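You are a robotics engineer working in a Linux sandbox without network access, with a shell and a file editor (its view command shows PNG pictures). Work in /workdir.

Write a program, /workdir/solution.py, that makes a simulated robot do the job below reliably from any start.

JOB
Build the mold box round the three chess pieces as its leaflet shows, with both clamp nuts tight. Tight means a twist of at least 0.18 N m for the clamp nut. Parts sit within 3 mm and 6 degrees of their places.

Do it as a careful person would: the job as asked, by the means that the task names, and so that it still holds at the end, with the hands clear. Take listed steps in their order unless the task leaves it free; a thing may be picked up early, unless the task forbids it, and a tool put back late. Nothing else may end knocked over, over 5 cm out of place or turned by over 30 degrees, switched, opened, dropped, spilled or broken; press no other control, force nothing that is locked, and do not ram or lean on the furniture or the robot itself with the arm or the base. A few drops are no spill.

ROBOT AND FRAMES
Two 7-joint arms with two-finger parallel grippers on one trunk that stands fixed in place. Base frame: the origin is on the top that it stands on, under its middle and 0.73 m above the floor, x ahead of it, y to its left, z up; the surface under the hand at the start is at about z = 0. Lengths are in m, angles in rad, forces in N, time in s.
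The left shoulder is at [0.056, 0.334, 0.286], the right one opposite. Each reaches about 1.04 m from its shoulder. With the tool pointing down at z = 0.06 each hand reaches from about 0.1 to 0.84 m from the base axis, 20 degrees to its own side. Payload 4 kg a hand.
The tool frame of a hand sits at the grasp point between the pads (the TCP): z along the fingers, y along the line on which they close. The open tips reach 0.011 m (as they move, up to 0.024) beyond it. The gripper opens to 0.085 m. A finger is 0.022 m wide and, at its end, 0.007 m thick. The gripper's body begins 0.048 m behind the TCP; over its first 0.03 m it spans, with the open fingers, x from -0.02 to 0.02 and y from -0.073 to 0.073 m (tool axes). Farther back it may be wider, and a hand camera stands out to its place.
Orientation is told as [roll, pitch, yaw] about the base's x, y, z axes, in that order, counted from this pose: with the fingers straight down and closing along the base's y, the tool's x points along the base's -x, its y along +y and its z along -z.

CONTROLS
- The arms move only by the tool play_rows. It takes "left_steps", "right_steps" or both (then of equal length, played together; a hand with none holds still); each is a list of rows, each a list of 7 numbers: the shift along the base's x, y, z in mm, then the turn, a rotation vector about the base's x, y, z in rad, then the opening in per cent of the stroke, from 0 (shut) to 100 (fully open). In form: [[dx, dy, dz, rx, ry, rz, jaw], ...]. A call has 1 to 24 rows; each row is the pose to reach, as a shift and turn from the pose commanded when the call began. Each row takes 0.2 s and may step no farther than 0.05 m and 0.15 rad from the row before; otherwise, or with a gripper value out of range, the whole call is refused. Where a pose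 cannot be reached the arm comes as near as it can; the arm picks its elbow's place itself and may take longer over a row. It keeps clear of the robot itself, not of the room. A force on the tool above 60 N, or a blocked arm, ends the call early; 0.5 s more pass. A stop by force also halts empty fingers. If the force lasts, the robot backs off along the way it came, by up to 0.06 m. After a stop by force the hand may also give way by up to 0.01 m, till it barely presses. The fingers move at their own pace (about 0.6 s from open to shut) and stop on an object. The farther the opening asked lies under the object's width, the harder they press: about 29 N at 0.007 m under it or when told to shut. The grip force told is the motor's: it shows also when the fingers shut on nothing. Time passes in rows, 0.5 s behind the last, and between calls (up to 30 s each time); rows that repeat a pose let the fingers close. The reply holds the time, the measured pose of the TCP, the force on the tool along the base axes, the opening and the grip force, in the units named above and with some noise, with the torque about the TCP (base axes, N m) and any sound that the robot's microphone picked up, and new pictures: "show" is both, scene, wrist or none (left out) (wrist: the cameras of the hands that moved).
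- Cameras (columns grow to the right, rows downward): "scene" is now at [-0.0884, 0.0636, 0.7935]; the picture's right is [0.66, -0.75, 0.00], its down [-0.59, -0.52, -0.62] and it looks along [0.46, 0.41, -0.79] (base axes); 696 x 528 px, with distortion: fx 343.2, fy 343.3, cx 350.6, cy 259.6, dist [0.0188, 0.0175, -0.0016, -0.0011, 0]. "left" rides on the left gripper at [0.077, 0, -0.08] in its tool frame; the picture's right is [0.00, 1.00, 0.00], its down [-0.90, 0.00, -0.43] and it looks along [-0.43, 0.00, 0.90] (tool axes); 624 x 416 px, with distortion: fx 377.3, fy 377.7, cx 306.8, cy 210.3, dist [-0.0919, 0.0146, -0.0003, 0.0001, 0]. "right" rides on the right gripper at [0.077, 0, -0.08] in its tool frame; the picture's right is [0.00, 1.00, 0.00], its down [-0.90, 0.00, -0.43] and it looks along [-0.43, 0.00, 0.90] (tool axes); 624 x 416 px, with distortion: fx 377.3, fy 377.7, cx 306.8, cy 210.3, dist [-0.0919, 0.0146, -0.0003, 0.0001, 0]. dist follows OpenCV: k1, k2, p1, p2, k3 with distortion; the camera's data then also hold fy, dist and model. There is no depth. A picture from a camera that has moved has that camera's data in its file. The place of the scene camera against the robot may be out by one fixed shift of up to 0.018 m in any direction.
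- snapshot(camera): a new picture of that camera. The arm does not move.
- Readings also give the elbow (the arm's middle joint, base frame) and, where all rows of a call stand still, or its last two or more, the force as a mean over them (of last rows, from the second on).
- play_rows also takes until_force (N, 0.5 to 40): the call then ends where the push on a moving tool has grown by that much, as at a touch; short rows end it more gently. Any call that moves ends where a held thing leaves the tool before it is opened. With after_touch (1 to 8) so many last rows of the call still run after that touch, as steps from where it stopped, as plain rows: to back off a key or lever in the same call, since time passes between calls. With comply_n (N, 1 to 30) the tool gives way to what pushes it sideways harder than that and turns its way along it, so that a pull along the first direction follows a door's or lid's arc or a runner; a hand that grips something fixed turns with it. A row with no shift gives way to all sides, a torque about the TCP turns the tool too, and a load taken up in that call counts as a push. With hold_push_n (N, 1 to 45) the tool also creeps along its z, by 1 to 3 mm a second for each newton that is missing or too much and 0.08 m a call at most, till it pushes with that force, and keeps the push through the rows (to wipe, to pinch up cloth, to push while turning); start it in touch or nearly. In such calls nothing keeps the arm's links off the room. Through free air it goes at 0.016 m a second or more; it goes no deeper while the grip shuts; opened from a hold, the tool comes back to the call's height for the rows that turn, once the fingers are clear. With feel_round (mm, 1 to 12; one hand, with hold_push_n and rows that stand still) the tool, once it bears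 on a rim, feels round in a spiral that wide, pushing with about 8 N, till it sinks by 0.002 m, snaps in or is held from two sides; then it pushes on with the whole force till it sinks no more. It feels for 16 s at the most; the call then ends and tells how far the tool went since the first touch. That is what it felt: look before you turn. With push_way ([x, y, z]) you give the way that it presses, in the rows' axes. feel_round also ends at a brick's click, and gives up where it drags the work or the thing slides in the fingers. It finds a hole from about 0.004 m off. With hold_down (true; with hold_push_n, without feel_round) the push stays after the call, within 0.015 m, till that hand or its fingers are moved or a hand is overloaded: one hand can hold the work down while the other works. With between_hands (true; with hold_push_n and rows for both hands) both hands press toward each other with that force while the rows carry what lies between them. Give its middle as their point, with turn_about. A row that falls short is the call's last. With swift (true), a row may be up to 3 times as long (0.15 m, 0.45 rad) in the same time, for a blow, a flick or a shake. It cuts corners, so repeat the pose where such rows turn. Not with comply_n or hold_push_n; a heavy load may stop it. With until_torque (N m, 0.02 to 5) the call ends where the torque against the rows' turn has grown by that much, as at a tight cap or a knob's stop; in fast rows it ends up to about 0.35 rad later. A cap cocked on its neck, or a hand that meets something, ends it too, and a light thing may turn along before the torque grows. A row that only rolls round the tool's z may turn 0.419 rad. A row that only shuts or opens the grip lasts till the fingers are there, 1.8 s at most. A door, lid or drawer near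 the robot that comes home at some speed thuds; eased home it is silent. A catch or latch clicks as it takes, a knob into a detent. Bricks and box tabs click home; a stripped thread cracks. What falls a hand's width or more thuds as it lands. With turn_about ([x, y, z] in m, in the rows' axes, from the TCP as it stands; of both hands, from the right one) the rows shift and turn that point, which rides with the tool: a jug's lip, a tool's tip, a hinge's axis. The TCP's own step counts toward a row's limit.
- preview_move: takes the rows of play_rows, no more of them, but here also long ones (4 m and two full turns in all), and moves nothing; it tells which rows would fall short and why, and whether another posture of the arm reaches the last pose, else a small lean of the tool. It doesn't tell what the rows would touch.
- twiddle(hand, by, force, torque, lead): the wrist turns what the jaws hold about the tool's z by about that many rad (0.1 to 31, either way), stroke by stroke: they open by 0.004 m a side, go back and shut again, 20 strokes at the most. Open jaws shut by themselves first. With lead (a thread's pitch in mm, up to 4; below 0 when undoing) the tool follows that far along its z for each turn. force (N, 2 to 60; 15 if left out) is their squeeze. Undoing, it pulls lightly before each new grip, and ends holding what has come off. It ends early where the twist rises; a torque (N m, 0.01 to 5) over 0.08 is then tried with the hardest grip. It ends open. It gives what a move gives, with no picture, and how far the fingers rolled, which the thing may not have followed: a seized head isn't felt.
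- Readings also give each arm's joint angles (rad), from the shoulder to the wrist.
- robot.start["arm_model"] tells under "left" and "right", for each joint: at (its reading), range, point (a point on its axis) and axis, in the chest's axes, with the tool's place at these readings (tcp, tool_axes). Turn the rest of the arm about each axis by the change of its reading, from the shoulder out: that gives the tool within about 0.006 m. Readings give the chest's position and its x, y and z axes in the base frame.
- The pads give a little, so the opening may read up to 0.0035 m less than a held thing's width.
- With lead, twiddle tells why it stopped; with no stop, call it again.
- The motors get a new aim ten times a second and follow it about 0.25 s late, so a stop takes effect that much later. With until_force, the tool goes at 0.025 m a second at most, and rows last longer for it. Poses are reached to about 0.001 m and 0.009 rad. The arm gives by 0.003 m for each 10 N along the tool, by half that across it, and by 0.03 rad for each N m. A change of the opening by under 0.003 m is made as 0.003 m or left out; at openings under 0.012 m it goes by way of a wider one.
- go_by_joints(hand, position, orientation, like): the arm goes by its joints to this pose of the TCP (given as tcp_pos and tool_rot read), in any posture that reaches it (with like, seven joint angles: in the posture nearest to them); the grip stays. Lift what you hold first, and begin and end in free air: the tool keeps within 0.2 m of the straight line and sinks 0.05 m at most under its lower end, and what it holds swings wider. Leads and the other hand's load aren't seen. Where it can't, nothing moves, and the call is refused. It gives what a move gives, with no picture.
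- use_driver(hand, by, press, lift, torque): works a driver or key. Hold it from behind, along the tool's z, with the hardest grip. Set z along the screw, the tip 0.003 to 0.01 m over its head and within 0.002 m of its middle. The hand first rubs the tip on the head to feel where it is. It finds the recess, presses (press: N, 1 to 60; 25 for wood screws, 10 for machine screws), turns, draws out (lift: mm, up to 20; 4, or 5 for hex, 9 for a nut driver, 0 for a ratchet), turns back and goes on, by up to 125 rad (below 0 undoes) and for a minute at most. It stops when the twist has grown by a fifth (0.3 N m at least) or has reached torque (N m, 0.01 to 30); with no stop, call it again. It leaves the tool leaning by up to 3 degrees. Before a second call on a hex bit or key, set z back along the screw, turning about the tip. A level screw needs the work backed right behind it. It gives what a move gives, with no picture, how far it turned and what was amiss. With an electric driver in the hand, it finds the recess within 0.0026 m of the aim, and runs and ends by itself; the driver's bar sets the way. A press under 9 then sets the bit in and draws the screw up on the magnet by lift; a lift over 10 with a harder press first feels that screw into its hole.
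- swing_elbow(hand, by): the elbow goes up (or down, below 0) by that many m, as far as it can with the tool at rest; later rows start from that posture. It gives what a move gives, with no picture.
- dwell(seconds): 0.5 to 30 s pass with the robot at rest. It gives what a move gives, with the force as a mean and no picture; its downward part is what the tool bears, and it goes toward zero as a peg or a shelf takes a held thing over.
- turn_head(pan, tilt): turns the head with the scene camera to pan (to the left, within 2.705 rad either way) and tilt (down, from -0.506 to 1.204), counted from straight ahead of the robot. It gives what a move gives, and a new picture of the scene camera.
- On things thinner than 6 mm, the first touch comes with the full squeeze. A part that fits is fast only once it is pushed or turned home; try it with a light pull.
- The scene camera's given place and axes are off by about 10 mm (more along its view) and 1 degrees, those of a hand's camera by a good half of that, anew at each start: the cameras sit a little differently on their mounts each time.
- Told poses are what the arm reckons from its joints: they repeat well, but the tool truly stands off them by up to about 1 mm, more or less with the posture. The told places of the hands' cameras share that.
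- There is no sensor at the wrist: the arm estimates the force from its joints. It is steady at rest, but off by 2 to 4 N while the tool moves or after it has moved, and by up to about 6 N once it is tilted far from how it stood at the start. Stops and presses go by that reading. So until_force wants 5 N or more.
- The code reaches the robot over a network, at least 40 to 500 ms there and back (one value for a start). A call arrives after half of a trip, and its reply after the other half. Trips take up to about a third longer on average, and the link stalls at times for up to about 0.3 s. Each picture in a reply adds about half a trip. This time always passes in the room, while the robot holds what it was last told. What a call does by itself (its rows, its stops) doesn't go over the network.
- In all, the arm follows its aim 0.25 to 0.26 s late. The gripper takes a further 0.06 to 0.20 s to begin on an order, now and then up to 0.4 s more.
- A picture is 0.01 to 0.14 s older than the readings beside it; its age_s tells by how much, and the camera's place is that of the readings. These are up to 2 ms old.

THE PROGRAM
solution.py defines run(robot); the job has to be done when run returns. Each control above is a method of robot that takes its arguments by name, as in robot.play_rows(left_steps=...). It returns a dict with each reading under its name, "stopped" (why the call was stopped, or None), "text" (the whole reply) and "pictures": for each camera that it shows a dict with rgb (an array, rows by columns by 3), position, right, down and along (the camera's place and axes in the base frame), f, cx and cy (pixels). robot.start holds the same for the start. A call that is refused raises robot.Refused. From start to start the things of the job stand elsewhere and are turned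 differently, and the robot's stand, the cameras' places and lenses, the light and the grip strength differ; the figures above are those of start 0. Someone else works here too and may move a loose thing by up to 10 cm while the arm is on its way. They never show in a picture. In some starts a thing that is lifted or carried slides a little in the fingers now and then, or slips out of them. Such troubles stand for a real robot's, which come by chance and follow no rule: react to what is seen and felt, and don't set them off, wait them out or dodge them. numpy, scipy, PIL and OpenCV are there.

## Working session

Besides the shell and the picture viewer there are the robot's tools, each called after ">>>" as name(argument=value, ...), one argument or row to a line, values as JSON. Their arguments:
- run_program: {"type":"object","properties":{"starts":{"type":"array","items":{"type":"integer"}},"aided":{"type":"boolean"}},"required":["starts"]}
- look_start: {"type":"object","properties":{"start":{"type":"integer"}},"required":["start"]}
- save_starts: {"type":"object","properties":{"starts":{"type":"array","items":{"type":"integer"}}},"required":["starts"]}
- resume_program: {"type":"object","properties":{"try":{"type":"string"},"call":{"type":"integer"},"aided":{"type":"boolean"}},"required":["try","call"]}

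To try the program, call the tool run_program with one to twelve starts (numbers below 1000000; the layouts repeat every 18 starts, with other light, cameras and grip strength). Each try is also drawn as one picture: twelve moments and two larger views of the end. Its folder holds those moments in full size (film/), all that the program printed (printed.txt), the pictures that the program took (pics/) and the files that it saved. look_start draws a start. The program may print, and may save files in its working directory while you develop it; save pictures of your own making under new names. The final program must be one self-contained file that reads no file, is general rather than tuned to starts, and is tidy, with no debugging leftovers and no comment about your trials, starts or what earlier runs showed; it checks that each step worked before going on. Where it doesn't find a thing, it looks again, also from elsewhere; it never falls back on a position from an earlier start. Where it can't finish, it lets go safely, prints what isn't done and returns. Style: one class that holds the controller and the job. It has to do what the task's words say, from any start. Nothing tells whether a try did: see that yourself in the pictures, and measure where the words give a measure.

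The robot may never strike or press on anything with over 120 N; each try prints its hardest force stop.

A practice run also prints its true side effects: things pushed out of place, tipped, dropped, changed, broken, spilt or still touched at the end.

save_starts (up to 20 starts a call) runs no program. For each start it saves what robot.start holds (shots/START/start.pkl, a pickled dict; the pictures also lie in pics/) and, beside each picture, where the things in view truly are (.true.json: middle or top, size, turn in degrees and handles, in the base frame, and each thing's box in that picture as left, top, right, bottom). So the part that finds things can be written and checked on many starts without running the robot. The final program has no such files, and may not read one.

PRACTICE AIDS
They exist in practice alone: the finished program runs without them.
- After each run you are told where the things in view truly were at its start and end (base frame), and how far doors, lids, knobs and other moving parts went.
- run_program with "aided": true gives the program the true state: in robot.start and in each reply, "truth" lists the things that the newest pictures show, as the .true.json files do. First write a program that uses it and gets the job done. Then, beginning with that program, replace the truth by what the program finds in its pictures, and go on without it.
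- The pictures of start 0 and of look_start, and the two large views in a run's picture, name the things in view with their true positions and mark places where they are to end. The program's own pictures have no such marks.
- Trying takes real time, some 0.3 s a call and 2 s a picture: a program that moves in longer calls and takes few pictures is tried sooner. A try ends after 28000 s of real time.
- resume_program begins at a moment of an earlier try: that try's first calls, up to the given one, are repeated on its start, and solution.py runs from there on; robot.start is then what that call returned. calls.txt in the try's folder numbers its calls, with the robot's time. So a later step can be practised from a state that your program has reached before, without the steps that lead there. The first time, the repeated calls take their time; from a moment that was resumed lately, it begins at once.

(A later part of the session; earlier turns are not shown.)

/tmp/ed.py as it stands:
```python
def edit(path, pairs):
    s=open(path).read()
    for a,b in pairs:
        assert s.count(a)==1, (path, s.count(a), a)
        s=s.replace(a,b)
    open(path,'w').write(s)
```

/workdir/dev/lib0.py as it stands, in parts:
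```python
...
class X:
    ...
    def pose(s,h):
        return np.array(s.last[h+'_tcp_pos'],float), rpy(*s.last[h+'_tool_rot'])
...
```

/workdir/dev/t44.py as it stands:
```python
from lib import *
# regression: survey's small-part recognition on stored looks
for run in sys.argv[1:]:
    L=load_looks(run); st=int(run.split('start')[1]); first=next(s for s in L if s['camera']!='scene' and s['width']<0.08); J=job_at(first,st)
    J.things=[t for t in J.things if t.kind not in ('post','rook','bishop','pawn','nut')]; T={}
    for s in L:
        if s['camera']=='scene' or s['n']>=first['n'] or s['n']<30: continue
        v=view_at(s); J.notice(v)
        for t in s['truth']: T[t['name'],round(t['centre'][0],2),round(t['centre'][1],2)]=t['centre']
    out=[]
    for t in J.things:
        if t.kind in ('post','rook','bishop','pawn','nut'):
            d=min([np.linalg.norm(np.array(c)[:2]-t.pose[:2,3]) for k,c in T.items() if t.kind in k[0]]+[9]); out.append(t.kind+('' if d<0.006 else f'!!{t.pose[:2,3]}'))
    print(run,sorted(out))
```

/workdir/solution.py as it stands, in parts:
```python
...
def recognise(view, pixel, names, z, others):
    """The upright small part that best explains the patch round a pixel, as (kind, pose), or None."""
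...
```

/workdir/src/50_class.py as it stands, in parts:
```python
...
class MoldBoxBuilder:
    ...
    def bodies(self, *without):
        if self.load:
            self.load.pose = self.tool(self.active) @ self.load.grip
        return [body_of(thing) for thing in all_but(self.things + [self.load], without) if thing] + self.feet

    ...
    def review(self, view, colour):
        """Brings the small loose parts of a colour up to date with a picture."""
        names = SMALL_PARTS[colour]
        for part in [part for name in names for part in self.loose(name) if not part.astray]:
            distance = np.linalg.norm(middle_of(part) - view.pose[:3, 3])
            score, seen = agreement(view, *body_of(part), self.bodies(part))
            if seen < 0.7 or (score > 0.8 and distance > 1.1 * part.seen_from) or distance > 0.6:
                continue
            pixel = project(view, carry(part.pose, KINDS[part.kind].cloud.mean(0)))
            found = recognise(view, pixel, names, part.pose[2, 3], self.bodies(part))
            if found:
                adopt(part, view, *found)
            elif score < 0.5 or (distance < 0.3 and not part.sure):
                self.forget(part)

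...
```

```bash
cd /workdir; cat dev/hook.py dev/x_drop.py; diff src_v3/40_vision.py src/40_vision.py
```

```text
# ======== DEV HOOK (not part of the final program) ========
import time as _time, traceback as _tb, pickle as _pickle
np.set_printoptions(precision=3, suppress=True, linewidth=200)
_NAMES = {"base": "mold base", "rook": "resin rook", "bishop": "resin bishop", "pawn": "resin pawn", "post": "corner post",
          "frame": "top frame", "nut": "clamp nut", "long wall": "long wall", "short wall": "short wall", "leaflet": "leaflet"}
def _show(pose):
    return f'{np.round(pose[:3,3]*1000,1)} {np.round(np.degrees(Rotation.from_matrix(pose[:3,:3]).as_euler("xyz")),1)}'
_S = SimpleNamespace(job=None, n=0, truth={}, view=0, cpu=_time.process_time(), drawn=0, wall=_time.time())
def _log(*a):
    print(f'[{_S.n:3d} t{_S.job.readings["t"]:.0f} c{_time.process_time()-_S.cpu:.0f} w{_time.time()-_S.wall:.0f}]', *a, flush=True)
class _Robot:
    def __init__(s, r): s.r = r; s.start = r.start; s.Refused = r.Refused; s.note(r.start)
    def note(s, reply):
        if reply.get("truth"): _S.truth = reply["truth"]
    def __getattr__(s, name):
        def f(**k):
            _S.n += 1
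            reply = getattr(s.r, name)(**k); s.note(reply)
            if name == "twiddle": _log("   tw", round(k["by"], 2), k["torque"], reply.get("fingers rolled"), reply.get("strokes"), reply.get(k["hand"] + "_grip_force"))
            if name == "play_rows" and "feel_round" in k: _log("   feel", reply["text"][-200:].replace("\n", " | "))
            if reply.get("sound") or "sound" in reply.get("text", "") or "heard" in reply.get("text", ""): _log("   SOUND", reply.get("sound"), reply["text"][-160:].replace("\n", " | "))
            if reply.get("stopped"):
                h = k.get("hand") or ("left" if "left_steps" in k else "right")
                _log("   stopped", name, reply["stopped"], reply.get(h + "_tcp_pos"), reply.get(h + "_ft_force"), reply.get(h + "_gripper_width"))
            return reply
        return f
def _err(thing, pose=None):
    pose = thing.pose if pose is None else pose
    if thing.kind not in _NAMES: return ""
    m = carry(pose, KINDS[thing.kind].middle)
    ts = [t for t in _S.truth if t["name"] == _NAMES.get(thing.kind)]
    if thing.kind == "leaflet": m = carry(pose, (0, 0.0965, 0.1325))
    if not ts: return ""
    t = min(ts, key=lambda t: np.linalg.norm(m - t["centre"]))
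    return f'err {np.round((m - t["centre"]) * 1000, 1)} yaw {(np.degrees(yaw_of(pose)) - t["yaw"] + 180) % 360 - 180:.0f} tilt {t["tilt"]}'
def _draw(view, bodies, name, others=()):
    im = cv2.resize(np.clip(view.rgb[..., ::-1], 0, 255).astype("u1"), None, fx=1.5, fy=1.5, interpolation=cv2.INTER_CUBIC)
    for k, (m, p) in enumerate(bodies):
        for q in outline(view, m, p, list(others) + bodies[:k] + bodies[k+1:]).pixels:
            cv2.circle(im, tuple(np.round((q + 0.5) * 1.5 - 0.5).astype(int)), 1, (0, 0, 255), -1)
    cv2.imwrite(f"d{_S.n:03d}_{name}.jpg", im)
def _wrap(name, after):
    old = getattr(MoldBoxBuilder, name)
    def new(self, *a, **k):
        t = _time.process_time(); r = old(self, *a, **k); _S.cpu += _time.process_time() - _time.process_time()
        after(self, r, *a, **k); return r
    setattr(MoldBoxBuilder, name, new)
def _things(self, *a, **k):
    for t in self.things: _log("  ", t.kind, _show(t.pose), t.sure, _err(t))
_wrap("get_bearings", lambda s, r: (_log("mounts", {h: _show(m) for h, m in s.mounts.items()}), _things(s)))
_wrap("survey", _things)
_wrap("find_base", lambda s, r, v: _log("find_base", v.camera, _show(r.pose), round(r.support, 2), r.count, round(r.miss, 2)))
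_wrap("unwind", lambda s, r, h, *a: _log("unwind", h, np.round(s.joints(h), 2)))
_wrap("swing", lambda s, r, h, *a: r or _log("SWING refused", h, a))
_wrap("travel", lambda s, r, h, g: _log("travel", h, np.round(g[:3, 3], 3), np.round(tool_angles(g), 2), "J", np.round(s.joints(h), 2)))
def _say(p):
    if not p: return "NONE"
    a, b = p.part.pose @ p.grasp, p.place.holder.pose @ p.way @ p.grasp
    return f"{p.part.kind} {p.part.pose[:2, 3].round(3)} {p.cost:.2f} {p.hand} lean {np.degrees(np.arccos(-a[2,2])):.0f}/{np.degrees(np.arccos(-b[2,2])):.0f} w{p.width*1000:.0f} -> {p.place.holder.kind} {pose_at(p.place)[:3,3].round(3)} tilt {np.degrees(tilt_of(p.place.pose)):.0f}"
_wrap("plan_for", lambda s, r, *a: _log("plan", _say(r)))
_wrap("approach", lambda s, r, *a: _log("approached", _say(r)))
_wrap("measure", lambda s, r, p, v: (_log("measure", p.kind, r, _show(p.pose), _err(p)), _draw(v, [body_of(p)], "measure", s.bodies(p))))
_wrap("pick", lambda s, r, p: _log("picked", p.part.kind, "width", s.width(p.hand), "grip", _show(p.part.grip)))
_wrap("feel_grip", lambda s, r, h, v: (_log("  grip", _show(s.load.grip), round(r.support, 2), r.count, round(r.miss, 2), "w", s.width(h), _err(s.load, r.pose)),
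      _draw(v, [(face_of(s.load), r.pose)], "grip", s.bodies(s.load))))
_wrap("track", lambda s, r, h, *a: _log("  track", h.kind, r, _show(h.pose), _err(h)))
_wrap("insert", lambda s, r, h, p, w: _log("inserted", p.kind, p.holder.kind, s.readings[h + "_ft_force"]))
_wrap("fill", lambda s, r, seats: _AID and _log("filled", [(t["name"], np.round(1000 * carry(inverse(s.base.pose), t["centre"]), 1), t["tilt"], t["foot_top_z"]) for t in _S.truth if t["name"] == _NAMES[seats[0].kind]]))
def _tr(self, *names):
    return [(t["name"][-5:], np.round(1000 * carry(inverse(self.base.pose), t["centre"]), 1).tolist(), t["yaw"], t["tilt"]) for t in _S.truth if t["name"] in names]
_wrap("sits", lambda s, r, seat, v: r or (_log("  sits", seat.kind, seat.pose[:2, 3], r), r is False and _draw(v, [(KINDS[seat.kind].face, seat.part.pose)], "sits_" + seat.kind[:4], s.bodies(seat.part))))
_wrap("inspect", lambda s, r: _log("inspected"))
_wrap("twiddle", lambda s, r, h, turns, torque: (_log("twiddle", h, turns, torque, r, _show(s.tool(h))), _AID and (s.call("snapshot", camera=h), _log("     ", _tr(s, "clamp nut", "top frame", "mold base")))))
_wrap("deliver", lambda s, r, h, p, w: _log("delivered", p.kind, p.holder.kind, _show(pose_at(p))))
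_wrap("press_home", lambda s, r, h, seat: _log("pressed", s.tool(h)[2, 3].round(4), s.readings[h + "_ft_force"]))
_wrap("tighten", lambda s, r, seat: _log("TIGHTEN", seat.pose[0, 3], r))
_wrap("crank", lambda s, r, h: _log("  crank"))
TIME_LIMIT = 2600
_wrap("seek", lambda s, r, k: _log("sought", k))
_wrap("examine", lambda s, r, names, spots, *a: _log("examined", names, spots[16].round(3)))
_wrap("settle", lambda s, r, name, pose: _log("SETTLE", name, _show(pose), "astray" * s.things[-1].astray, _err(s.things[-1])))
_wrap("forget", lambda s, r, p: _log("  forget", p.kind, p.pose[:3, 3].round(3)))
def _dump(self, *a):
    state = {k: v for k, v in vars(self).items() if k not in ("robot", "overview", "album")}
    state["readings"] = {k: v for k, v in state["readings"].items() if k not in ("pictures", "truth")}
    _pickle.dump(state, open(f"state_{_S.n:03d}.pkl", "wb"))
_wrap("advance", _dump)
_adv = MoldBoxBuilder.advance
def _advance(self):
    try: return _adv(self)
    except Exception as e:
        _log("TROUBLE", repr(e))
        if not isinstance(e, RuntimeError): _tb.print_exc(file=__import__("sys").stdout)
        raise
MoldBoxBuilder.advance = _advance
_oldshows = shows_part
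def shows_part(view, part, others):
    before = part.pose; r = _oldshows(view, part, others)
    _log("  shows", part.kind, r, np.round(1000 * (part.pose - before)[:3, 3], 1), _err(part))
    if not r: _draw(view, [body_of(part)], "shows", others)
    return r
_AID = False
_RESUME = None
_look = MoldBoxBuilder.look
def _looked(self, camera, picture=None):
    view = _look(self, camera, picture)
    state = dict(n=_S.n, camera=camera, pose=view.pose, told=view.told, cast=np.median(self.casts[camera], axis=0), things=[dict(vars(t)) for t in self.things],
                 load=self.load and dict(vars(self.load)), tool=camera in HANDS and self.tool(camera), width=camera in HANDS and self.width(camera), truth=_S.truth)
    with open("looks.pkl", "ab") as f: _pickle.dump(state, f)
    return view
MoldBoxBuilder.look = _looked
def run(robot):
    global _AID
    print("wall", _time.strftime("%H:%M:%S"), __import__("os").getcwd())
    _AID = bool(robot.start.get("truth"))
    if _RESUME:
        import base64, zlib
        _S.job = MoldBoxBuilder.__new__(MoldBoxBuilder)
        vars(_S.job).update(_pickle.loads(zlib.decompress(base64.b64decode(_RESUME[1]))), robot=_Robot(robot), overview=[], album=[])
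        _S.job.readings.update(robot.start); _S.n = _RESUME[0]
        if "_after_resume" in globals(): _after_resume(_S.job)
    else:
        _S.job = MoldBoxBuilder(_Robot(robot))
    try: _S.job.run()
    except Exception: _tb.print_exc(file=__import__("sys").stdout)
    _log("end")
    print(" " * 2500 * (not _RESUME) + "end")

# practice drops
_DROP = SimpleNamespace(rng=None, left=3, p=0.2, share=0.5)
_rise = MoldBoxBuilder.rise
def _rise_or_drop(self, hand):
    if _DROP.rng is None:
        _DROP.rng = np.random.default_rng(int(self.robot.start["pictures"]["scene"]["f"] * 1e4))
        if _DROP.rng.random() > _DROP.share: _DROP.left = 0
        _log("drops planned", _DROP.left)
    if __import__("sys")._getframe(1).f_code.co_name == "pick" and _DROP.left and _DROP.rng.random() < _DROP.p:
        _DROP.left -= 1
        short = -self.headroom(hand, self.tool(hand)); poses = paced(line(self.tool(hand), shifted(self.tool(hand), UP * short)), 0.015, True)
        k = min(_DROP.rng.choice([4, 4, 6, 9]), len(poses) - 1); poses = poses[:k + 1] + [poses[k]] * 2
        self.call("play_rows", **{hand + "_steps": [self.row(hand, p, 0 if i < k else self.load.width + 0.006) for i, p in enumerate(poses)]})
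        self.set_jaws(hand, 0); _log("DROPPED", self.load.kind, k)
        return
    _rise(self, hand)
MoldBoxBuilder.rise = _rise_or_drop
47c47
<                            valid=(u > 1) & (u < width - 2) & (v > 1) & (v < height - 2))
---
>                            glare=(rgb * cast).max(2) > 246, valid=(u > 1) & (u < width - 2) & (v > 1) & (v < height - 2))
121a122,128
> def plain_mask(view, colour, bodies):
>     """Where a picture has a colour, but for what may be the wood among the bodies."""
>     wood = [body for body in bodies if body[0].colours[0] == WOOD and BLENDS[colour, WOOD]]
>     woody = grown(silhouette(view, wood), 3) & ((view.hsv[..., 0] < WOOD_HUE) | view.glare) if wood else False
>     return colour_mask(view, colour) > woody
> 
> 
240c247
<     coloured = sample(colour_mask(view, colour), grid).ravel() > 0.5
---
>     coloured = sample(plain_mask(view, colour, others), grid).ravel() > 0.5
245,246c252,253
< def search(views, kind, others=()):
<     """The level pose at which a kind's pattern agrees best with the pictures, and how well (up to 1)."""
---
> def search(views, kind, others=(), near=None):
>     """The level pose, near a point if given, at which a kind's pattern agrees best with the pictures, and how well."""
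256a264
>     far = near is not None and np.hypot(xs - near[0], ys[:, None] - near[1]) > KIT_RADIUS
260c268
<         scores = 0
---
>         scores = -1.0 * far
273d280
<     wood = [body for body in bodies if body[0].colours[0] == WOOD]
275,278c282
<     mask = colour_mask(view, colour) & ~grown(silhouette(view, alike + view.fingers), 3)
<     if BLENDS[colour, WOOD]:
<         mask &= ~grown(silhouette(view, wood), 3) | (view.hsv[..., 0] > WOOD_HUE)
<     return mask
---
>     return plain_mask(view, colour, bodies) & ~grown(silhouette(view, alike + view.fingers), 3)
319c323
<             result = fit([view], kind.mesh, flat_pose(*spot[:2], z, yaw), doubt, others, (10, 5, 2.5))
---
>             result = fit([view], kind.mesh, flat_pose(*spot[:2], z, yaw), doubt, others, (10, 5, 2.5, 2.5))
323c327
<             if score < 0.65 or result.support < 0.4:
---
>             if score < 0.65:
326c330,331
<                 options.append((score - 0.15 * result.miss, (name, result.pose) if seen > 0.6 else None))
---
>                 plain = seen > 0.6 and result.support > 0.4
>                 options.append((score - 0.15 * min(result.miss, 2), (name, result.pose) if plain else None))
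457,458c462,464
<                                  * (2 * colour_mask(view, ORANGE) - 1)).sum() for view in views), rack))
<     if not options:
---
>                                  * (3 * colour_mask(view, ORANGE) - 1)).sum() for view in views), rack))
>     excess, rack = max(options, key=lambda option: option[0], default=(0, None))
>     if excess <= 0:
460d465
<     rack = max(options, key=lambda option: option[0])[1]
```

```bash
cd /workdir; sed -n 225,400p src/40_vision.py; cat dev/lib.py; cat dev/t45.py
```

```text
    """Doubts in mm and degrees as the six numbers that `fit` takes."""
    return np.r_[np.array([level, level, height]) / 1000, np.radians([tilt, tilt, yaw])]


def agreement(view, mesh, pose, others=()):
    """How well a body's colour fills just its shape in a picture, and the share of it that is in sight."""
    points = carry(inverse(view.pose) @ pose, mesh.points)
    if points[:, 2].max() < 0.05:
        return 0.0, 0.0
    size = np.array(view.valid.shape[::-1])
    flat = np.clip(flatten(view, points), -size, 2 * size)
    step = max(np.sqrt(np.ptp(flat, axis=0).prod() / 900), 1)
    grid = np.dstack(np.meshgrid(*(np.arange(low - 3 * step, high + 3 * step, step)
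                                   for low, high in zip(flat.min(0), flat.max(0)))))
    pixels, own = grid.reshape(-1, 2), front_faces(view, [(mesh, pose)])[0]
    shape = first_hit(view, own, pixels)[0] >= 0
    corners, colours = front_faces(view, [(mesh, pose)] + list(others) + view.fingers)
    hit = first_hit(view, corners, pixels)[0]
    colour, there = mesh.colours[0], np.r_[colours, -1][hit]
    valid = sample(view.valid, grid).ravel() > 0.9
    mine = (hit >= 0) & (hit < len(own)) & (there == colour) & valid
    round_it = grown(shape.reshape(grid.shape[:2]), 3).ravel() & ~mine & ~BLENDS[colour, there] & valid
    coloured = sample(plain_mask(view, colour, others), grid).ravel() > 0.5
    return ((coloured & mine).sum() / max((mine | coloured & round_it).sum(), 1),
            mine.sum() / max(shape.sum(), 1))


def search(views, kind, others=(), near=None):
    """The level pose, near a point if given, at which a kind's pattern agrees best with the pictures, and how well."""
    pattern, fields, layers = kind.pattern, [], []
    for view in views:
        known = view.valid & ~silhouette(view, list(others) + view.fingers)
        fields.append(np.dstack([(2.0 * colour_mask(view, kind.colour) - 1) * known, known]).astype("f4"))
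    xs, ys = np.arange(-0.3, 0.95, pattern.cell), np.arange(-1.1, 1.1, pattern.cell)
    for z in np.unique(pattern.points[:, 2]):
        ground = np.dstack(np.meshgrid(xs, ys, z))
        total = sum(sample(field, project(view, ground)) for view, field in zip(views, fields))
        layers.append((total[..., 0] / np.maximum(total[..., 1], 1), pattern.points[:, 2] == z))
    half = int(np.linalg.norm(pattern.points[:, :2], axis=1).max() / pattern.cell) + 1
    far = near is not None and np.hypot(xs - near[0], ys[:, None] - near[1]) > KIT_RADIUS
    best = (None, -np.inf)
    for yaw in np.radians(np.arange(0, 180 if len(layers) == 1 else 360, 4)):
        u, v = np.round(pattern.points @ turn((0, 0, yaw))[:2].T / pattern.cell).astype(int).T + half
        scores = -1.0 * far
        for layer, rows in layers:
            kernel = np.zeros((2 * half + 1,) * 2, "f4")
            np.add.at(kernel, (v[rows], u[rows]), pattern.weights[rows])
            scores = scores + cv2.filter2D(layer, -1, kernel, borderType=cv2.BORDER_CONSTANT)
        row, column = np.unravel_index(scores.argmax(), scores.shape)
        if scores[row, column] > best[1]:
            best = (flat_pose(xs[column], ys[row], 0, yaw), scores[row, column])
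    return best


def stray_mask(view, colour, bodies):
    """Where a picture has a colour that the bodies don't account for."""
    alike = [body for body in bodies if BLENDS[colour, body[0].colours[0]] and body[0].colours[0] != WOOD]
    return plain_mask(view, colour, bodies) & ~grown(silhouette(view, alike + view.fingers), 3)


def blobs(view, colour, bodies):
    """The middles of patches of a colour, of a part's size, that the bodies don't account for."""
    mask = grown(~grown(~stray_mask(view, colour, bodies), 1), 1)
    stats, middles = cv2.connectedComponentsWithStats(mask.astype("u1"))[2:]
    found = []
    for area, middle in zip(stats[1:, cv2.CC_STAT_AREA], middles[1:]):
        distance = np.linalg.norm(on_level(view, middle, 0.02) - view.pose[:3, 3])
        if distance < 0.6 and 0.012 < np.sqrt(area) * distance / view.f < (0.07 if colour in SMALL_PARTS else 0.16):
            found.append(middle)
    return found


def turned_by_grooves(view, pose):
    """A post's pose, turned so that its grooves lie where the picture has them, and how plain that is."""
    patch = np.array([(x, y, 69) for x in (6.2, 7.2, 8.2) for y in (-1.5, 0, 1.5)]) / 1000
    turns = [pose @ flat_pose(0, 0, 0, k * np.pi / 2) for k in range(4)]
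    top = np.median(sample(view.rgb, project(view, carry(pose, patch - [0.0072, 0, 0]))[None])[0], axis=0)
    unlike = np.array([np.linalg.norm(sample(view.rgb, project(view, carry(way, patch))[None])[0] - top, axis=1).mean()
                       for way in turns]) / (np.linalg.norm(top) + 1)
    pairs = np.log(unlike + 0.03) + np.log(np.roll(unlike, -1) + 0.03)
    return turns[pairs.argmax()], pairs.max() - np.sort(pairs)[-2]


def has_bore(view, pose):
    """Whether the top of a nut at this pose is darker in its middle."""
    bore, ring = (np.median(sample(view.rgb, project(view, carry(pose, np.c_[circle(radius), np.full(32, 14)] / 1000))[None])
                            .sum(2)) for radius in (1.8, 8))
    return bore < 0.7 * ring


def recognise(view, pixel, names, z, others):
    """The upright small part that best explains the patch round a pixel, as (kind, pose), or None."""
    options = []
    for name in names:
        kind = KINDS[name]
        spot = on_level(view, pixel, z + kind.cloud[:, 2].mean())
        for yaw in (0, 0.52, 1.05) if name == "post" else (0,):
            doubt = doubt_of(8, 0.2, 0.05, 15 if name == "post" else 0.01)
            result = fit([view], kind.mesh, flat_pose(*spot[:2], z, yaw), doubt, others, (10, 5, 2.5, 2.5))
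            if name == "nut":
                result = fit([view], kind.face, result.pose, doubt, others, (4, 3, 2.5))
            score, seen = agreement(view, kind.mesh, result.pose, others)
            if score < 0.65:
                continue
            if name != "nut":
                plain = seen > 0.6 and result.support > 0.4
                options.append((score - 0.15 * min(result.miss, 2), (name, result.pose) if plain else None))
            elif seen > 0.6 and result.support > 0.65 and has_bore(view, result.pose):
                return name, result.pose
    return max(options, key=lambda option: option[0], default=(0, None))[1]


def adopt(part, view, kind, pose):
    """Takes over what a picture shows of a part. It is sure once a close look bears out an earlier one."""
    distance = np.linalg.norm(pose[:3, 3] - view.pose[:3, 3])
    part.sure = distance < 0.3 and apart(part.pose, pose) < 0.006
    if kind == "post":
        pose, plain = turned_by_grooves(view, pose)
        part.sure &= plain > 0.4
    part.kind, part.pose, part.seen_from = kind, pose, distance


def fit_into_patches(views, kind, spots, others):
    """A few unlike poses that put a part within its colour in all the pictures, sought at random from some spots."""
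    random = np.random.default_rng(len(others))
    fields = [cv2.distanceTransform((~stray_mask(view, kind.colour, others)).astype("u1"), cv2.DIST_L2, 3).clip(0, 60)
              for view in views]
    points = np.vstack([random.choice(kind.cloud, 90), random.choice(kind.mesh.points, 30)]) - kind.middle

    def cost(middles, rotations):
        placed = middles[:, None] + points @ rotations.as_matrix().transpose(0, 2, 1)
        outside = sum(np.log(sample(field - 60, project(view, placed)) / 3 + 21) for view, field in zip(views, fields))
        strayed = np.maximum(np.linalg.norm(middles - spots, axis=1) - 0.015 - kind.half.max() / 2, 0)
        return (outside + 1000 * np.maximum(-placed[..., 2], 0)).mean(1) + 200 * strayed

    middles, rotations = spots + random.normal(0, 0.005, spots.shape), Rotation.random(len(spots), random)
    costs = cost(middles, rotations)
    for spread in np.geomspace(1, 0.03, 240):
        steps = random.normal(0, spread, (len(spots), 6)) * (random.random((len(spots), 6)) < 0.5)
        trial = middles + 0.02 * steps[:, :3], Rotation.from_rotvec(0.6 * steps[:, 3:]) * rotations
        new = cost(*trial)
        better = new < costs
        if better.any():
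            middles[better], rotations[better], costs[better] = trial[0][better], trial[1][better], new[better]
    poses = []
    for k in np.argsort(costs):
        pose = pose_of(middles[k], rotations[k].as_matrix()) @ pose_of(-kind.middle)
        if len(poses) < 3 and all(mismatch(kind, pose, other) > 0.005 for other in poses):
            poses.append(pose)
    return poses


def mismatch(kind, a, b):
    """How far a part's corners at one pose are from those at another, whichever way round it is counted."""
    corners = kind.middle + kind.half * np.array(list(product((-1, 1), repeat=3)))
    return min(np.linalg.norm(carry(a @ way, corners) - carry(b, corners), axis=1).mean() for way in kind.spins)


def flat_nut(views, middle, others):
    """The pose of a nut that lies flat near a point, or None. Its boss is up where the pictures show that rim."""
    result = fit(views, KINDS["nut"].face, pose_of(middle - NUT_BODY), doubt_of(5, 5, 0.1, 0.1), others, (14, 8, 4, 2.5))
    over = turned_over(result.pose, NUT_BODY, (1, 0, 0))
    boss = np.mean([fit([view], NUT_BOSS, over, doubt_of(0.8, 0.8, 0.3, 0.3), others, (3, 2.5)).support
                    for view in views]) > 0.45
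    bored = np.mean([has_bore(view, shifted(result.pose, 0.004 * boss * UP)) for view in views])
    return None if result.support < 0.55 or bored < 0.5 else over if boss else result.pose


def make_out(views, names, spots, others, guesses=()):
    """The part that best explains a patch seen from several sides, however it lies, as (kind, pose), or None."""
    others = [body for body in others if body[0].colours[0] != PAPER]
    options = []
    for name in names:
        kind = KINDS[name]
        poses = fit_into_patches(views, kind, spots, others)
        poses += [turned_over(poses[0], kind.middle, (0, 1, 0), angle) for angle in (np.pi / 2, np.pi)]
import glob,json,pickle,sys,time
sys.path.insert(0,'/workdir/dev')
exec(''.join(open(f).read() for f in sorted(glob.glob('/workdir/src/*.py'))))
from sheet import sheet
np.set_printoptions(precision=4,suppress=True,linewidth=200)
def load_pic(path):
    p=json.load(open(path[:-4]+'.json')); p['rgb']=cv2.imread(path)[...,::-1].copy(); return p
def draw(view,bodies,others=(),scale=2,crop=False,size=400):
    os_=[outline(view,m,p,list(others)) for m,p in bodies]
    px=np.vstack([o.pixels for o in os_]+[np.zeros((0,2))])
    im=np.clip(view.rgb[...,::-1],0,255).astype('u1')
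    if crop and len(px):
        c=(px.max(0)+px.min(0))/2; s=max(40,np.ptp(px,axis=0).max()*0.6); scale=size/2/s
        im=cv2.warpAffine(im,np.array([[scale,0,size/2-c[0]*scale],[0,scale,size/2-c[1]*scale]]),(size,size),flags=cv2.INTER_CUBIC); px=(px-c)*scale+size/2
    else:
        im=cv2.resize(im,None,fx=scale,fy=scale,interpolation=cv2.INTER_CUBIC); px=(px+0.5)*scale-0.5
    for p in px: cv2.circle(im,tuple(np.round(p).astype(int)),1 if scale>1.3 else 0,(0,0,255),-1)
    return im
def show(pose): return f'{np.round(pose[:3,3]*1000,1)} {np.round(np.degrees(Rotation.from_matrix(pose[:3,:3]).as_euler("xyz")),1)}'
def load_view(path):
    p=load_pic(path); return view_of(p,colour_cast(p['rgb']))
def load_looks(run):
    """views with the job's state at each look of a run"""
    run=glob.glob(f'/workdir/runs/{run}*')[0]
    out=[]; f=open(f'{run}/looks.pkl','rb')
    pics={p[:-5]+'.png':json.load(open(p))['position'] for p in sorted(glob.glob(f'{run}/pics/*.json')) if 'true' not in p}
    used=set()
    while True:
        try: s=pickle.load(f)
        except EOFError: break
        c=[p for p,q in pics.items() if np.abs(np.array(q)-s['told'][:3,3]).max()<1e-6 and s['camera'] in p.split('/')[-1]]
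        s['file']=([p for p in c if p not in used and '/000_' not in p] or c)[0]; used.add(s['file']); out.append(s)
    return out
def view_at(s):
    v=view_of(load_pic(s['file']),s['cast']); v.pose=s['pose']; v.camera=s['camera']; v.yaw=0
    assert np.abs(v.told-s['told']).max()<1e-3
    if s['camera'] in HANDS: v.fingers=[(finger_mesh(s['width']),s['tool'])]
    return v
def job_at(s,start=7):
    J=MoldBoxBuilder(SimpleNamespace(start=pickle.load(open(f'/workdir/shots/{start%18}/start.pkl','rb'))))
    J.things=[SimpleNamespace(**{'astray':False,'doubts':0,**t}) for t in s['things']]; b=J.known('base')
    if b: J.base.pose=b[0].pose; J.things=[J.base]+all_but(J.things,b)
    J.mounts={h:np.eye(4) for h in HANDS}
    J.parked={h:np.vstack([rod(J.arms[h].shoulder,J.arms[h].shoulder+[0,0,0.4],0.07),rod(J.resting_pose(h,1.6*g,0.27,0)[:3,3]+[0,0,0.08],J.resting_pose(h,1.6*g,0.27,0)[:3,3]+[0,0,0.3],0.11)]) for h,g in zip(HANDS,(1,-1))}
    if b: J.area=np.vstack([carry(t.pose,KINDS[t.kind].mesh.points)[:,:2] for t in J.things if t.kind!='leaflet'])
    for seat in J.seats:
        seat.part=next((t for t in J.known(seat.kind) if np.linalg.norm(t.pose[:3,3]-pose_at(seat)[:3,3])<0.003),None)
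    if s['camera'] in HANDS:
        h=s['camera']; J.active=h; J.load=s['load'] and SimpleNamespace(**{'astray':False,**s['load']})
        J.readings[h+'_tcp_pos']=s['tool'][:3,3]; J.readings[h+'_tool_rot']=tool_angles(s['tool']); J.readings[h+'_gripper_width']=s['width']
    return J
def job_of(run,n):
    d=glob.glob(f'/workdir/runs/{run}*')[0]; st=int(d.split('start')[1])
    J=MoldBoxBuilder(SimpleNamespace(start=pickle.load(open(f'/workdir/shots/{st%18}/start.pkl','rb'))))
    vars(J).update(pickle.load(open(f'{d}/state_{n:03d}.pkl','rb'))); return J
from lib import *
ims=[]
old=adopt
def adopt(part,view,kind,pose):
    if np.linalg.norm(pose[:2,3]-AT)<0.015:
        o=J.bodies(part); line=''
        for name in ('rook','bishop','pawn','nut'):
            k=KINDS[name]; spot=on_level(view,project(view,carry(pose,KINDS[kind].cloud.mean(0))),k.cloud[:,2].mean())
            r=fit([view],k.mesh,flat_pose(*spot[:2],0,0),doubt_of(8,0.2,0.05,0.01),o,(10,5,2.5,2.5)); sc,seen=agreement(view,k.mesh,r.pose,o)
            line+=f' {name} {sc:.2f}/{r.support:.2f}/{r.miss:.2f}/{seen:.1f}/{r.count}'
        print(' ',N,kind,np.linalg.norm(pose[:3,3]-view.pose[:3,3]).round(2),line); ims.append(draw(view,[(KINDS[kind].mesh,pose)],o,crop=True,size=200))
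    old(part,view,kind,pose)
for run,AT in (('026_start39',(0.413,0.443)),('026_start39',(0.583,0.855)),('026_start41',(0.358,-0.187)),('026_start44',(0.321,-0.232))):
    L=load_looks(run); st=int(run.split('start')[1]); first=next(s for s in L if s['camera']!='scene' and s['width']<0.08); J=job_at(first,st); print(run)
    J.things=[t for t in J.things if t.kind not in ('post','rook','bishop','pawn','nut')]
    for s in L:
        if s['camera']=='scene' or s['n']>=first['n'] or s['n']<30: continue
        N=s['n']; J.notice(view_at(s))
cv2.imwrite('../v/a.jpg',np.hstack(ims))
```

```bash
cd /workdir/dev; sed -i 's/^for run,AT in/import lib; lib.adopt=adopt\nfor run,AT in/' t45.py; timeout 500 python3 t45.py
```

```text
026_start39
  30 pawn 0.3  rook 0.52/0.12/1.80/1.0/164 bishop 0.76/0.24/1.58/1.0/140 pawn 0.93/0.84/0.53/1.0/121 nut 0.66/0.22/1.58/1.0/81
  34 pawn 0.3  rook 0.47/0.14/1.74/1.0/120 bishop 0.84/0.75/0.66/1.0/103 pawn 0.89/0.78/0.57/1.0/93 nut 0.85/0.73/0.67/1.0/83
  36 pawn 0.32  rook 0.56/0.16/1.71/1.0/123 bishop 0.85/0.54/1.05/1.0/108 pawn 0.85/0.80/0.54/1.0/93 nut 0.73/0.47/1.12/1.0/77
  55 bishop 0.52  rook 0.71/0.29/1.46/0.8/65 bishop 0.92/0.82/0.55/0.9/67 pawn 0.86/0.88/0.39/1.0/59 nut 0.82/0.90/0.40/1.0/50
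  63 nut 0.44  rook 0.54/0.09/1.83/1.0/79 bishop 0.83/0.80/0.62/1.0/65 pawn 0.88/0.90/0.35/1.0/60 nut 0.87/0.67/0.76/1.0/54
026_start39
  63 pawn 0.54  rook 0.70/0.31/1.47/0.5/55 bishop 0.72/0.40/1.22/0.5/42 pawn 0.72/0.45/1.15/0.6/42 nut 0.76/0.43/1.21/0.8/42
026_start41
  48 bishop 0.51  rook 0.82/0.79/0.59/0.7/66 bishop 0.92/0.81/0.50/0.9/67 pawn 0.77/0.74/0.61/0.9/61 nut 0.68/0.83/0.55/1.0/52
  52 rook 0.42  rook 0.83/0.99/0.16/1.0/70 bishop 0.86/0.92/0.42/1.0/61 pawn 0.64/0.98/0.17/1.0/51 nut 0.68/0.82/0.43/1.0/62
026_start44
  38 pawn 0.42  rook 0.63/0.08/1.87/0.8/108 bishop 0.81/0.60/0.96/0.9/102 pawn 0.91/0.84/0.46/1.0/89 nut 0.72/0.48/1.21/1.0/69
  53 bishop 0.43  rook 0.53/0.00/2.00/1.0/76 bishop 0.79/0.95/0.24/1.0/63 pawn 0.83/0.79/0.57/1.0/56 nut 0.77/0.68/0.77/1.0/60
```

View /workdir/v/a.jpg

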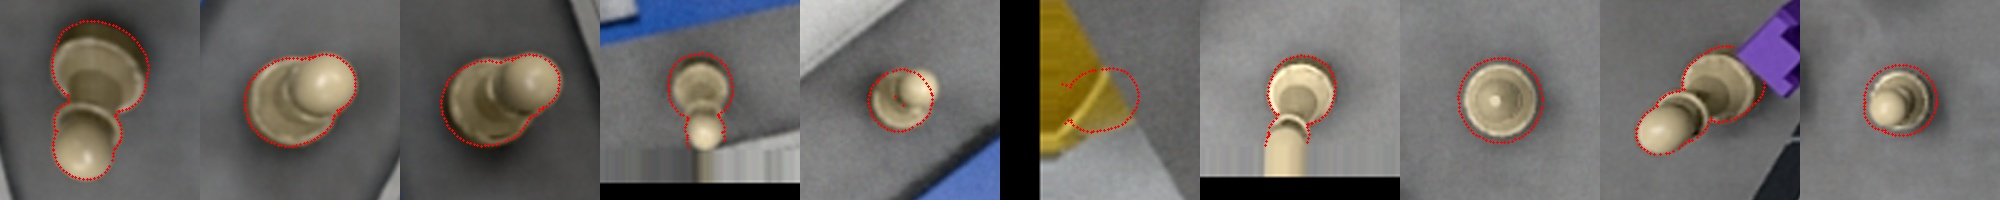

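```bash
cd /workdir; python3 - <<'E'
exec(open('/workdir/dev/ed.py').read())
edit('src/50_class.py',[("""            if seen < 0.7 or (score > 0.8 and distance > 1.1 * part.seen_from) or distance > 0.6:
                continue
""","""            farther = distance > 1.1 * part.seen_from
            if seen < 0.7 or (score > 0.8 and farther) or distance > 0.6:
                continue
"""),("found = recognise(view, pixel, names, part.pose[2, 3], self.bodies(part))","found = recognise(view, pixel, [part.kind] if farther else names, part.pose[2, 3], self.bodies(part))")])
E
cd dev; timeout 500 python3 t44.py 026_start39 026_start41 026_start44; cd ..; dev/build.sh hook.py x_drop.py; tail -3 solution.py
```

```text
026_start39 ['bishop', 'nut', 'nut', 'nut!![0.4135 0.4434]', 'pawn!![0.5834 0.8549]', 'post', 'post', 'post', 'post', 'rook']
026_start41 ['nut', 'nut', 'pawn', 'post', 'post', 'post', 'post', 'rook', 'rook!![ 0.3584 -0.1868]']
026_start44 ['bishop', 'bishop!![ 0.3211 -0.2328]', 'nut', 'nut', 'post', 'post', 'post', 'post', 'rook']
        return
    _rise(self, hand)
MoldBoxBuilder.rise = _rise_or_drop
```

```bash
cd /workdir; grep -n "seen_from" src/*.py; python3 - <<'E'
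exec(open('/workdir/dev/ed.py').read())
edit('src/40_vision.py',[("part.kind, part.pose, part.seen_from = kind, pose, distance","part.kind, part.pose, part.seen_from = kind, pose, min(distance, part.seen_from)")])
E
cd dev; timeout 500 python3 t44.py 026_start39 ; cd ..; dev/build.sh hook.py x_drop.py
```

```text
src/20_models.py:161:    """A thing in the room. `seen_from` is the distance of the look that placed it; a part astray has fallen over."""
src/20_models.py:162:    return SimpleNamespace(kind=kind, pose=pose, astray=astray, seen_from=np.inf, sure=False, doubts=0)
src/40_vision.py:344:    part.kind, part.pose, part.seen_from = kind, pose, distance
src/50_class.py:432:            farther = distance > 1.1 * part.seen_from
src/50_class.py:834:        part.pose, part.sure, part.seen_from, part.doubts = pose, False, np.inf, 0
026_start39 ['bishop', 'nut', 'nut', 'pawn', 'pawn!![0.5834 0.8549]', 'post', 'post', 'post', 'post', 'rook']
```

>>> run_program(
  starts=[54,55,57,58,60,62,63,64,65,66,67,69],
  aided=true,
)

```text
start 54: the simulator could not run this start; take another

start 55: the simulator could not run this start; take another

start 57: the simulator could not run this start; take another

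start 58: the simulator could not run this start; take another

start 60: the simulator could not run this start; take another

start 62: the simulator could not run this start; take another

start 63: the simulator could not run this start; take another

start 64: the simulator could not run this start; take another

start 65: the simulator could not run this start; take another

start 66: the simulator could not run this start; take another

start 67: the simulator could not run this start; take another

start 69: the simulator could not run this start; take another
```

```bash
cd /workdir; ls runs | tail -8; df -h . | tail -1; du -sh runs; free -m
```

```text
026_start39
026_start40
026_start41
026_start43
026_start44
026_start49
026_start51
027_start41
/dev/vda        252G  4.3G   77G   6% /
2.8G	runs
               total        used        free      shared  buff/cache   available
Mem:            3984         370        3485          13         367        3613
Swap:              0           0           0
```

>>> run_program(
  starts=[72,73,75,76,78,80,81,82,83,84,85,87],
  aided=true,
)

```text
start 72: the program ran to its end; ended at 1768 s after 556 calls; force stops 0; side effects: none; picture: runs/029_start72/film.png
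truly, at the start (base frame, m): mold base middle [0.365, 0.438, 0.049], turned -92.0 degrees; resin rook middle [0.317, 0.217, 0.025], turned -173.0 degrees; resin bishop middle [0.204, 0.129, 0.028], turned -50.0 degrees; resin pawn middle [0.454, 0.291, 0.022], turned -94.0 degrees; corner post middle [0.211, 0.559, 0.035], turned 72.0 degrees; corner post middle [0.118, 0.194, 0.035], turned -22.0 degrees; corner post middle [0.568, 0.151, 0.035], turned -161.0 degrees; corner post middle [0.343, 0.267, 0.035], turned 174.0 degrees; long wall middle [0.375, 0.725, 0.035], turned 0.0 degrees; long wall middle [0.375, 0.645, 0.035], turned 0.0 degrees; short wall middle [0.375, 0.685, 0.035], turned 0.0 degrees; short wall middle [0.375, 0.605, 0.035], turned 0.0 degrees; top frame middle [0.224, 0.354, 0.016], turned -85.0 degrees; clamp nut middle [0.348, 0.78, 0.007], turned 126.0 degrees; clamp nut middle [0.137, 0.569, 0.007], turned 85.0 degrees; small thumb nut middle [0.321, -0.202, 0.084], turned -90.0 degrees
truly, at the end (base frame, m): mold base middle [0.362, 0.437, 0.049], turned -93.0 degrees; resin rook middle [0.365, 0.477, 0.036], turned -144.0 degrees; resin bishop middle [0.362, 0.435, 0.039], turned 97.0 degrees; resin pawn middle [0.361, 0.398, 0.033], turned 162.0 degrees; corner post middle [0.395, 0.368, 0.043], turned 87.0 degrees; corner post middle [0.323, 0.372, 0.043], turned -3.0 degrees; corner post middle [0.402, 0.503, 0.043], turned 177.0 degrees; corner post middle [0.331, 0.508, 0.043], turned -93.0 degrees; long wall middle [0.399, 0.436, 0.047], turned -93.0 degrees; long wall middle [0.327, 0.44, 0.047], turned -93.0 degrees; short wall middle [0.366, 0.506, 0.047], turned -4.0 degrees; short wall middle [0.358, 0.37, 0.047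], turned -4.0 degrees; top frame middle [0.362, 0.437, 0.082], turned -94.0 degrees; clamp nut middle [0.368, 0.539, 0.093], turned 95.0 degrees; clamp nut middle [0.356, 0.336, 0.093], turned -126.0 degrees; white insert carton middle [0.005, -0.715, 0.01], turned 4.0 degrees
                                                                                                                                                                                                                                                                                                                                                                                                                                                                                                                                                                                                                                                                                                                                                                                                                                                                                                                                                                                                                                                                                                                                                                                                                                                                                                                                                                                                                                                                                                                                                                                                                                                                                                                                                                                                                                                                                                                                                                                                                                                                                                                                                                                                         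                                                                                                                                                                                                                                                                                                                                                                                       end

start 73: the program ran to its end; ended at 1721 s after 550 calls; force stops 0; side effects: none; picture: runs/029_start73/film.png
truly, at the start (base frame, m): mold base middle [0.37, 0.43, 0.049], turned -90.0 degrees; resin rook middle [0.275, 0.191, 0.025], turned -145.0 degrees; resin bishop middle [0.268, 0.287, 0.028], turned 178.0 degrees; resin pawn middle [0.582, 0.168, 0.022], turned 27.0 degrees; corner post middle [0.101, 0.225, 0.035], turned 89.0 degrees; corner post middle [0.22, 0.238, 0.035], turned -94.0 degrees; corner post middle [0.411, 0.182, 0.035], turned 76.0 degrees; corner post middle [0.454, 0.501, 0.035], turned -99.0 degrees; long wall middle [0.375, 0.725, 0.035], turned 0.0 degrees; long wall middle [0.375, 0.645, 0.035], turned 0.0 degrees; short wall middle [0.375, 0.685, 0.035], turned 0.0 degrees; short wall middle [0.375, 0.605, 0.035], turned 0.0 degrees; top frame middle [0.232, 0.446, 0.016], turned -90.0 degrees; clamp nut middle [0.144, 0.358, 0.007], turned -180.0 degrees; small thumb nut middle [0.321, -0.202, 0.084], turned -90.0 degrees; black wheel middle [0.322, -0.202, 0.059], turned -90.0 degrees
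truly, at the end (base frame, m): mold base middle [0.366, 0.429, 0.049], turned -92.0 degrees; resin rook middle [0.368, 0.468, 0.036], turned -41.0 degrees; resin bishop middle [0.365, 0.427, 0.039], turned -79.0 degrees; resin pawn middle [0.364, 0.39, 0.033], turned 100.0 degrees; corner post middle [0.332, 0.498, 0.043], turned -92.0 degrees; corner post middle [0.328, 0.362, 0.043], turned -2.0 degrees; corner post middle [0.4, 0.36, 0.043], turned 88.0 degrees; corner post middle [0.404, 0.496, 0.043], turned 178.0 degrees; long wall middle [0.33, 0.431, 0.047], turned -92.0 degrees; long wall middle [0.402, 0.428, 0.047], turned -92.0 degrees; short wall middle [0.368, 0.497, 0.047], turned -2.0 degrees; short wall middle [0.363, 0.361, 0.047], turned 178.0 degrees; top frame middle [0.366, 0.429, 0.082], turned -92.0 degrees; clamp nut middle [0.369, 0.531, 0.093], turned -57.0 degrees; clamp nut middle [0.362, 0.327, 0.093], turned 36.0 degrees; white insert carton middle [0.005, -0.715, 0.01], turned 4.0 degrees
truly, parts that move: brown flat box left front ear turns from 90 (shut) to 0 (open) degrees: -0 at the start, -0 to -0 on the way, -0 at the end
                                                                                                                                                                                                                                                                                                                                                                                                                                                                                                                                                                                                                                                                                                                                                                                                                                                                                                                                                                                                                                                                                                                                                                                                                                                            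                                                                                                                                                                                                                                                                                                                                                                                                                                                                                                                                                                                                                                                                                                                                                                                                                                                                                                                                                                                                                                                                                                                                                                                                                                                                                                                                    end

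start 75: the program ran to its end; ended at 1473 s after 447 calls; force stops 0; side effects: none; picture: runs/029_start75/film.png
truly, at the start (base frame, m): mold base middle [0.32, 0.48, 0.049], turned -90.0 degrees; resin rook middle [0.391, 0.312, 0.025], turned -74.0 degrees; resin bishop middle [0.304, 0.273, 0.028], turned 173.0 degrees; resin pawn middle [0.413, 0.442, 0.022], turned 102.0 degrees; corner post middle [0.149, 0.317, 0.035], turned 170.0 degrees; corner post middle [0.216, 0.278, 0.035], turned -18.0 degrees; corner post middle [0.379, 0.2, 0.035], turned 121.0 degrees; corner post middle [0.209, 0.21, 0.035], turned -155.0 degrees; long wall middle [0.325, 0.775, 0.035], turned 0.0 degrees; long wall middle [0.325, 0.695, 0.035], turned 0.0 degrees; short wall middle [0.325, 0.735, 0.035], turned 0.0 degrees; short wall middle [0.325, 0.655, 0.035], turned 0.0 degrees; top frame middle [0.18, 0.48, 0.016], turned -90.0 degrees; clamp nut middle [0.075, 0.684, 0.007], turned -97.0 degrees; clamp nut middle [0.126, 0.689, 0.007], turned -17.0 degrees; small thumb nut middle [0.271, -0.152, 0.084], turned -90.0 degrees
truly, at the end (base frame, m): mold base middle [0.315, 0.481, 0.049], turned -89.0 degrees; resin rook middle [0.314, 0.521, 0.036], turned -47.0 degrees; resin bishop middle [0.314, 0.479, 0.039], turned -78.0 degrees; resin pawn middle [0.314, 0.442, 0.033], turned 43.0 degrees; corner post middle [0.278, 0.549, 0.043], turned -89.0 degrees; corner post middle [0.279, 0.413, 0.043], turned 0.0 degrees; corner post middle [0.351, 0.414, 0.043], turned 90.0 degrees; corner post middle [0.35, 0.549, 0.043], turned -178.0 degrees; long wall middle [0.279, 0.481, 0.047], turned -89.0 degrees; long wall middle [0.351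, 0.482, 0.047], turned -90.0 degrees; short wall middle [0.313, 0.549, 0.047], turned 0.0 degrees; short wall middle [0.315, 0.413, 0.047], turned 1.0 degrees; top frame middle [0.314, 0.481, 0.082], turned -90.0 degrees; clamp nut middle [0.316, 0.379, 0.093], turned 147.0 degrees; clamp nut middle [0.313, 0.583, 0.093], turned -62.0 degrees; brown flat box left front ear middle [0.121, -0.638, 0.002], turned to -0.0 degrees (shut 90.0, open 0.0)
truly, parts that move: brown flat box left front ear turns from 90 (shut) to 0 (open) degrees: -0 at the start, -0 to -0 on the way, -0 at the end; brown flat box front wall turns from 90 (shut) to 0 (open) degrees: -0 at the start, -0 to -0 on the way, -0 at the end
                                                                                                                                                                                                                                                                                                                                                                                                                                                                                                                                                                                                                                                                                                                                                                                                                                                                                                                                                                                                                                                                                                                                                                                                                                                                                                                                                                                                                                                                                                                                                                                                                                                                                                                                              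                                                                                                                                                                                                                                                                                                                                                                                                                                                                                                                                                                                                                                                                                                                                                                                                                                                  end

start 76: the program ran to its end; ended at 1605 s after 573 calls; force stops 0; side effects: none; picture: runs/029_start76/film.png
truly, at the start (base frame, m): mold base middle [0.322, 0.574, 0.049], turned -78.0 degrees; resin rook middle [0.274, 0.333, 0.025], turned -89.0 degrees; resin bishop middle [0.42, 0.373, 0.028], turned -156.0 degrees; resin pawn middle [0.413, 0.275, 0.022], turned -173.0 degrees; corner post middle [0.129, 0.435, 0.035], turned 177.0 degrees; corner post middle [0.188, 0.348, 0.035], turned 1.0 degrees; corner post middle [0.349, 0.331, 0.035], turned 101.0 degrees; corner post middle [0.357, 0.399, 0.035], turned 46.0 degrees; long wall middle [0.325, 0.875, 0.035], turned 0.0 degrees; long wall middle [0.325, 0.795, 0.035], turned 0.0 degrees; short wall middle [0.325, 0.835, 0.035], turned 0.0 degrees; short wall middle [0.325, 0.755, 0.035], turned 0.0 degrees; top frame middle [0.18, 0.58, 0.016], turned -90.0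 degrees; clamp nut middle [0.138, 0.822, 0.007], turned -147.0 degrees; clamp nut middle [0.091, 0.598, 0.007], turned 137.0 degrees; small thumb nut middle [0.271, -0.052, 0.084], turned -90.0 degrees
truly, at the end (base frame, m): mold base middle [0.318, 0.573, 0.049], turned -80.0 degrees; resin rook middle [0.312, 0.611, 0.036], turned -107.0 degrees; resin bishop middle [0.319, 0.571, 0.039], turned -55.0 degrees; resin pawn middle [0.325, 0.535, 0.033], turned -143.0 degrees; corner post middle [0.295, 0.5, 0.043], turned 10.0 degrees; corner post middle [0.271, 0.633, 0.043], turned -80.0 degrees; corner post middle [0.341, 0.646, 0.043], turned -80.0 degrees; corner post middle [0.366, 0.512, 0.043], turned 101.0 degrees; long wall middle [0.283, 0.566, 0.047], turned -80.0 degrees; long wall middle [0.353, 0.579, 0.047], turned -80.0 degrees; short wall middle [0.33, 0.506, 0.047], turned 10.0 degrees; short wall middle [0.306, 0.639, 0.047], turned 10.0 degrees; top frame middle [0.318, 0.573, 0.082], turned -80.0 degrees; clamp nut middle [0.3, 0.673, 0.093], turned 135.0 degrees; clamp nut middle [0.336, 0.472, 0.093], turned -26.0 degrees; brown flat box inner wall middle [0.063, -0.65, 0.002], turned to -0.0 degrees (shut 90.0, open 0.0)
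truly, parts that move: brown flat box inner wall turns from 90 (shut) to 0 (open) degrees: -0 at the start, -0 to -0 on the way, -0 at the end
                                                                                                                                                                                                                                                                                                                                                                                                                                                                                                                                                                                                                                                                                                                                                                                                                                                                                                                                                                                                                                                                                                                                                                                                                                                                                                                                                                                                                                                                                                                                                                                                                                                                                                                                                                                                                                                                                                                                                                                                                                                                                                                                                                                                                                                                                                                                                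                                                                                                                                                                                                                                                end

start 78: the program ran to its end; ended at 1293 s after 397 calls; force stops 0; side effects: none; picture: runs/029_start78/film.png
truly, at the start (base frame, m): mold base middle [0.357, 0.089, 0.049], turned -89.0 degrees; resin rook middle [0.429, -0.234, 0.025], turned 100.0 degrees; resin bishop middle [0.356, -0.09, 0.028], turned 82.0 degrees; resin pawn middle [0.214, -0.032, 0.022], turned -136.0 degrees; corner post middle [0.272, -0.063, 0.035], turned 61.0 degrees; corner post middle [0.242, -0.129, 0.035], turned -116.0 degrees; corner post middle [0.449, 0.264, 0.035], turned -106.0 degrees; corner post middle [0.33, -0.148, 0.035], turned 115.0 degrees; long wall middle [0.375, 0.425, 0.035], turned 0.0 degrees; long wall middle [0.375, 0.345, 0.035], turned 0.0 degrees; short wall middle [0.375, 0.385, 0.035], turned 0.0 degrees; short wall middle [0.375, 0.305, 0.035], turned 0.0 degrees; top frame middle [0.225, 0.13, 0.016], turned -93.0 degrees; clamp nut middle [0.124, 0.238, 0.007], turned -155.0 degrees; leaflet middle [0.592, 0.098, 0.133], turned -87.0 degrees
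truly, at the end (base frame, m): mold base middle [0.356, 0.089, 0.049], turned -88.0 degrees; resin rook middle [0.355, 0.128, 0.036], turned 117.0 degrees; resin bishop middle [0.356, 0.086, 0.039], turned 114.0 degrees; resin pawn middle [0.357, 0.05, 0.033], turned -150.0 degrees; corner post middle [0.322, 0.02, 0.043], turned 1.0 degrees; corner post middle [0.39, 0.158, 0.043], turned -179.0 degrees; corner post middle [0.318, 0.156, 0.043], turned -88.0 degrees; corner post middle [0.394, 0.022, 0.043], turned 92.0 degrees; long wall middle [0.392, 0.09, 0.047], turned -89.0 degrees; long wall middle [0.32, 0.088, 0.047], turned -89.0 degrees; short wall middle [0.357, 0.021, 0.047], turned 1.0 degrees; short wall middle [0.354, 0.157, 0.047], turned 1.0 degrees; top frame middle [0.356, 0.088, 0.082], turned -89.0 degrees; clamp nut middle [0.358, -0.013, 0.093], turned -143.0 degrees; clamp nut middle [0.353, 0.191, 0.093], turned 179.0 degrees; small thumb nut middle [0.278, -0.53, 0.084], turned -90.0 degrees
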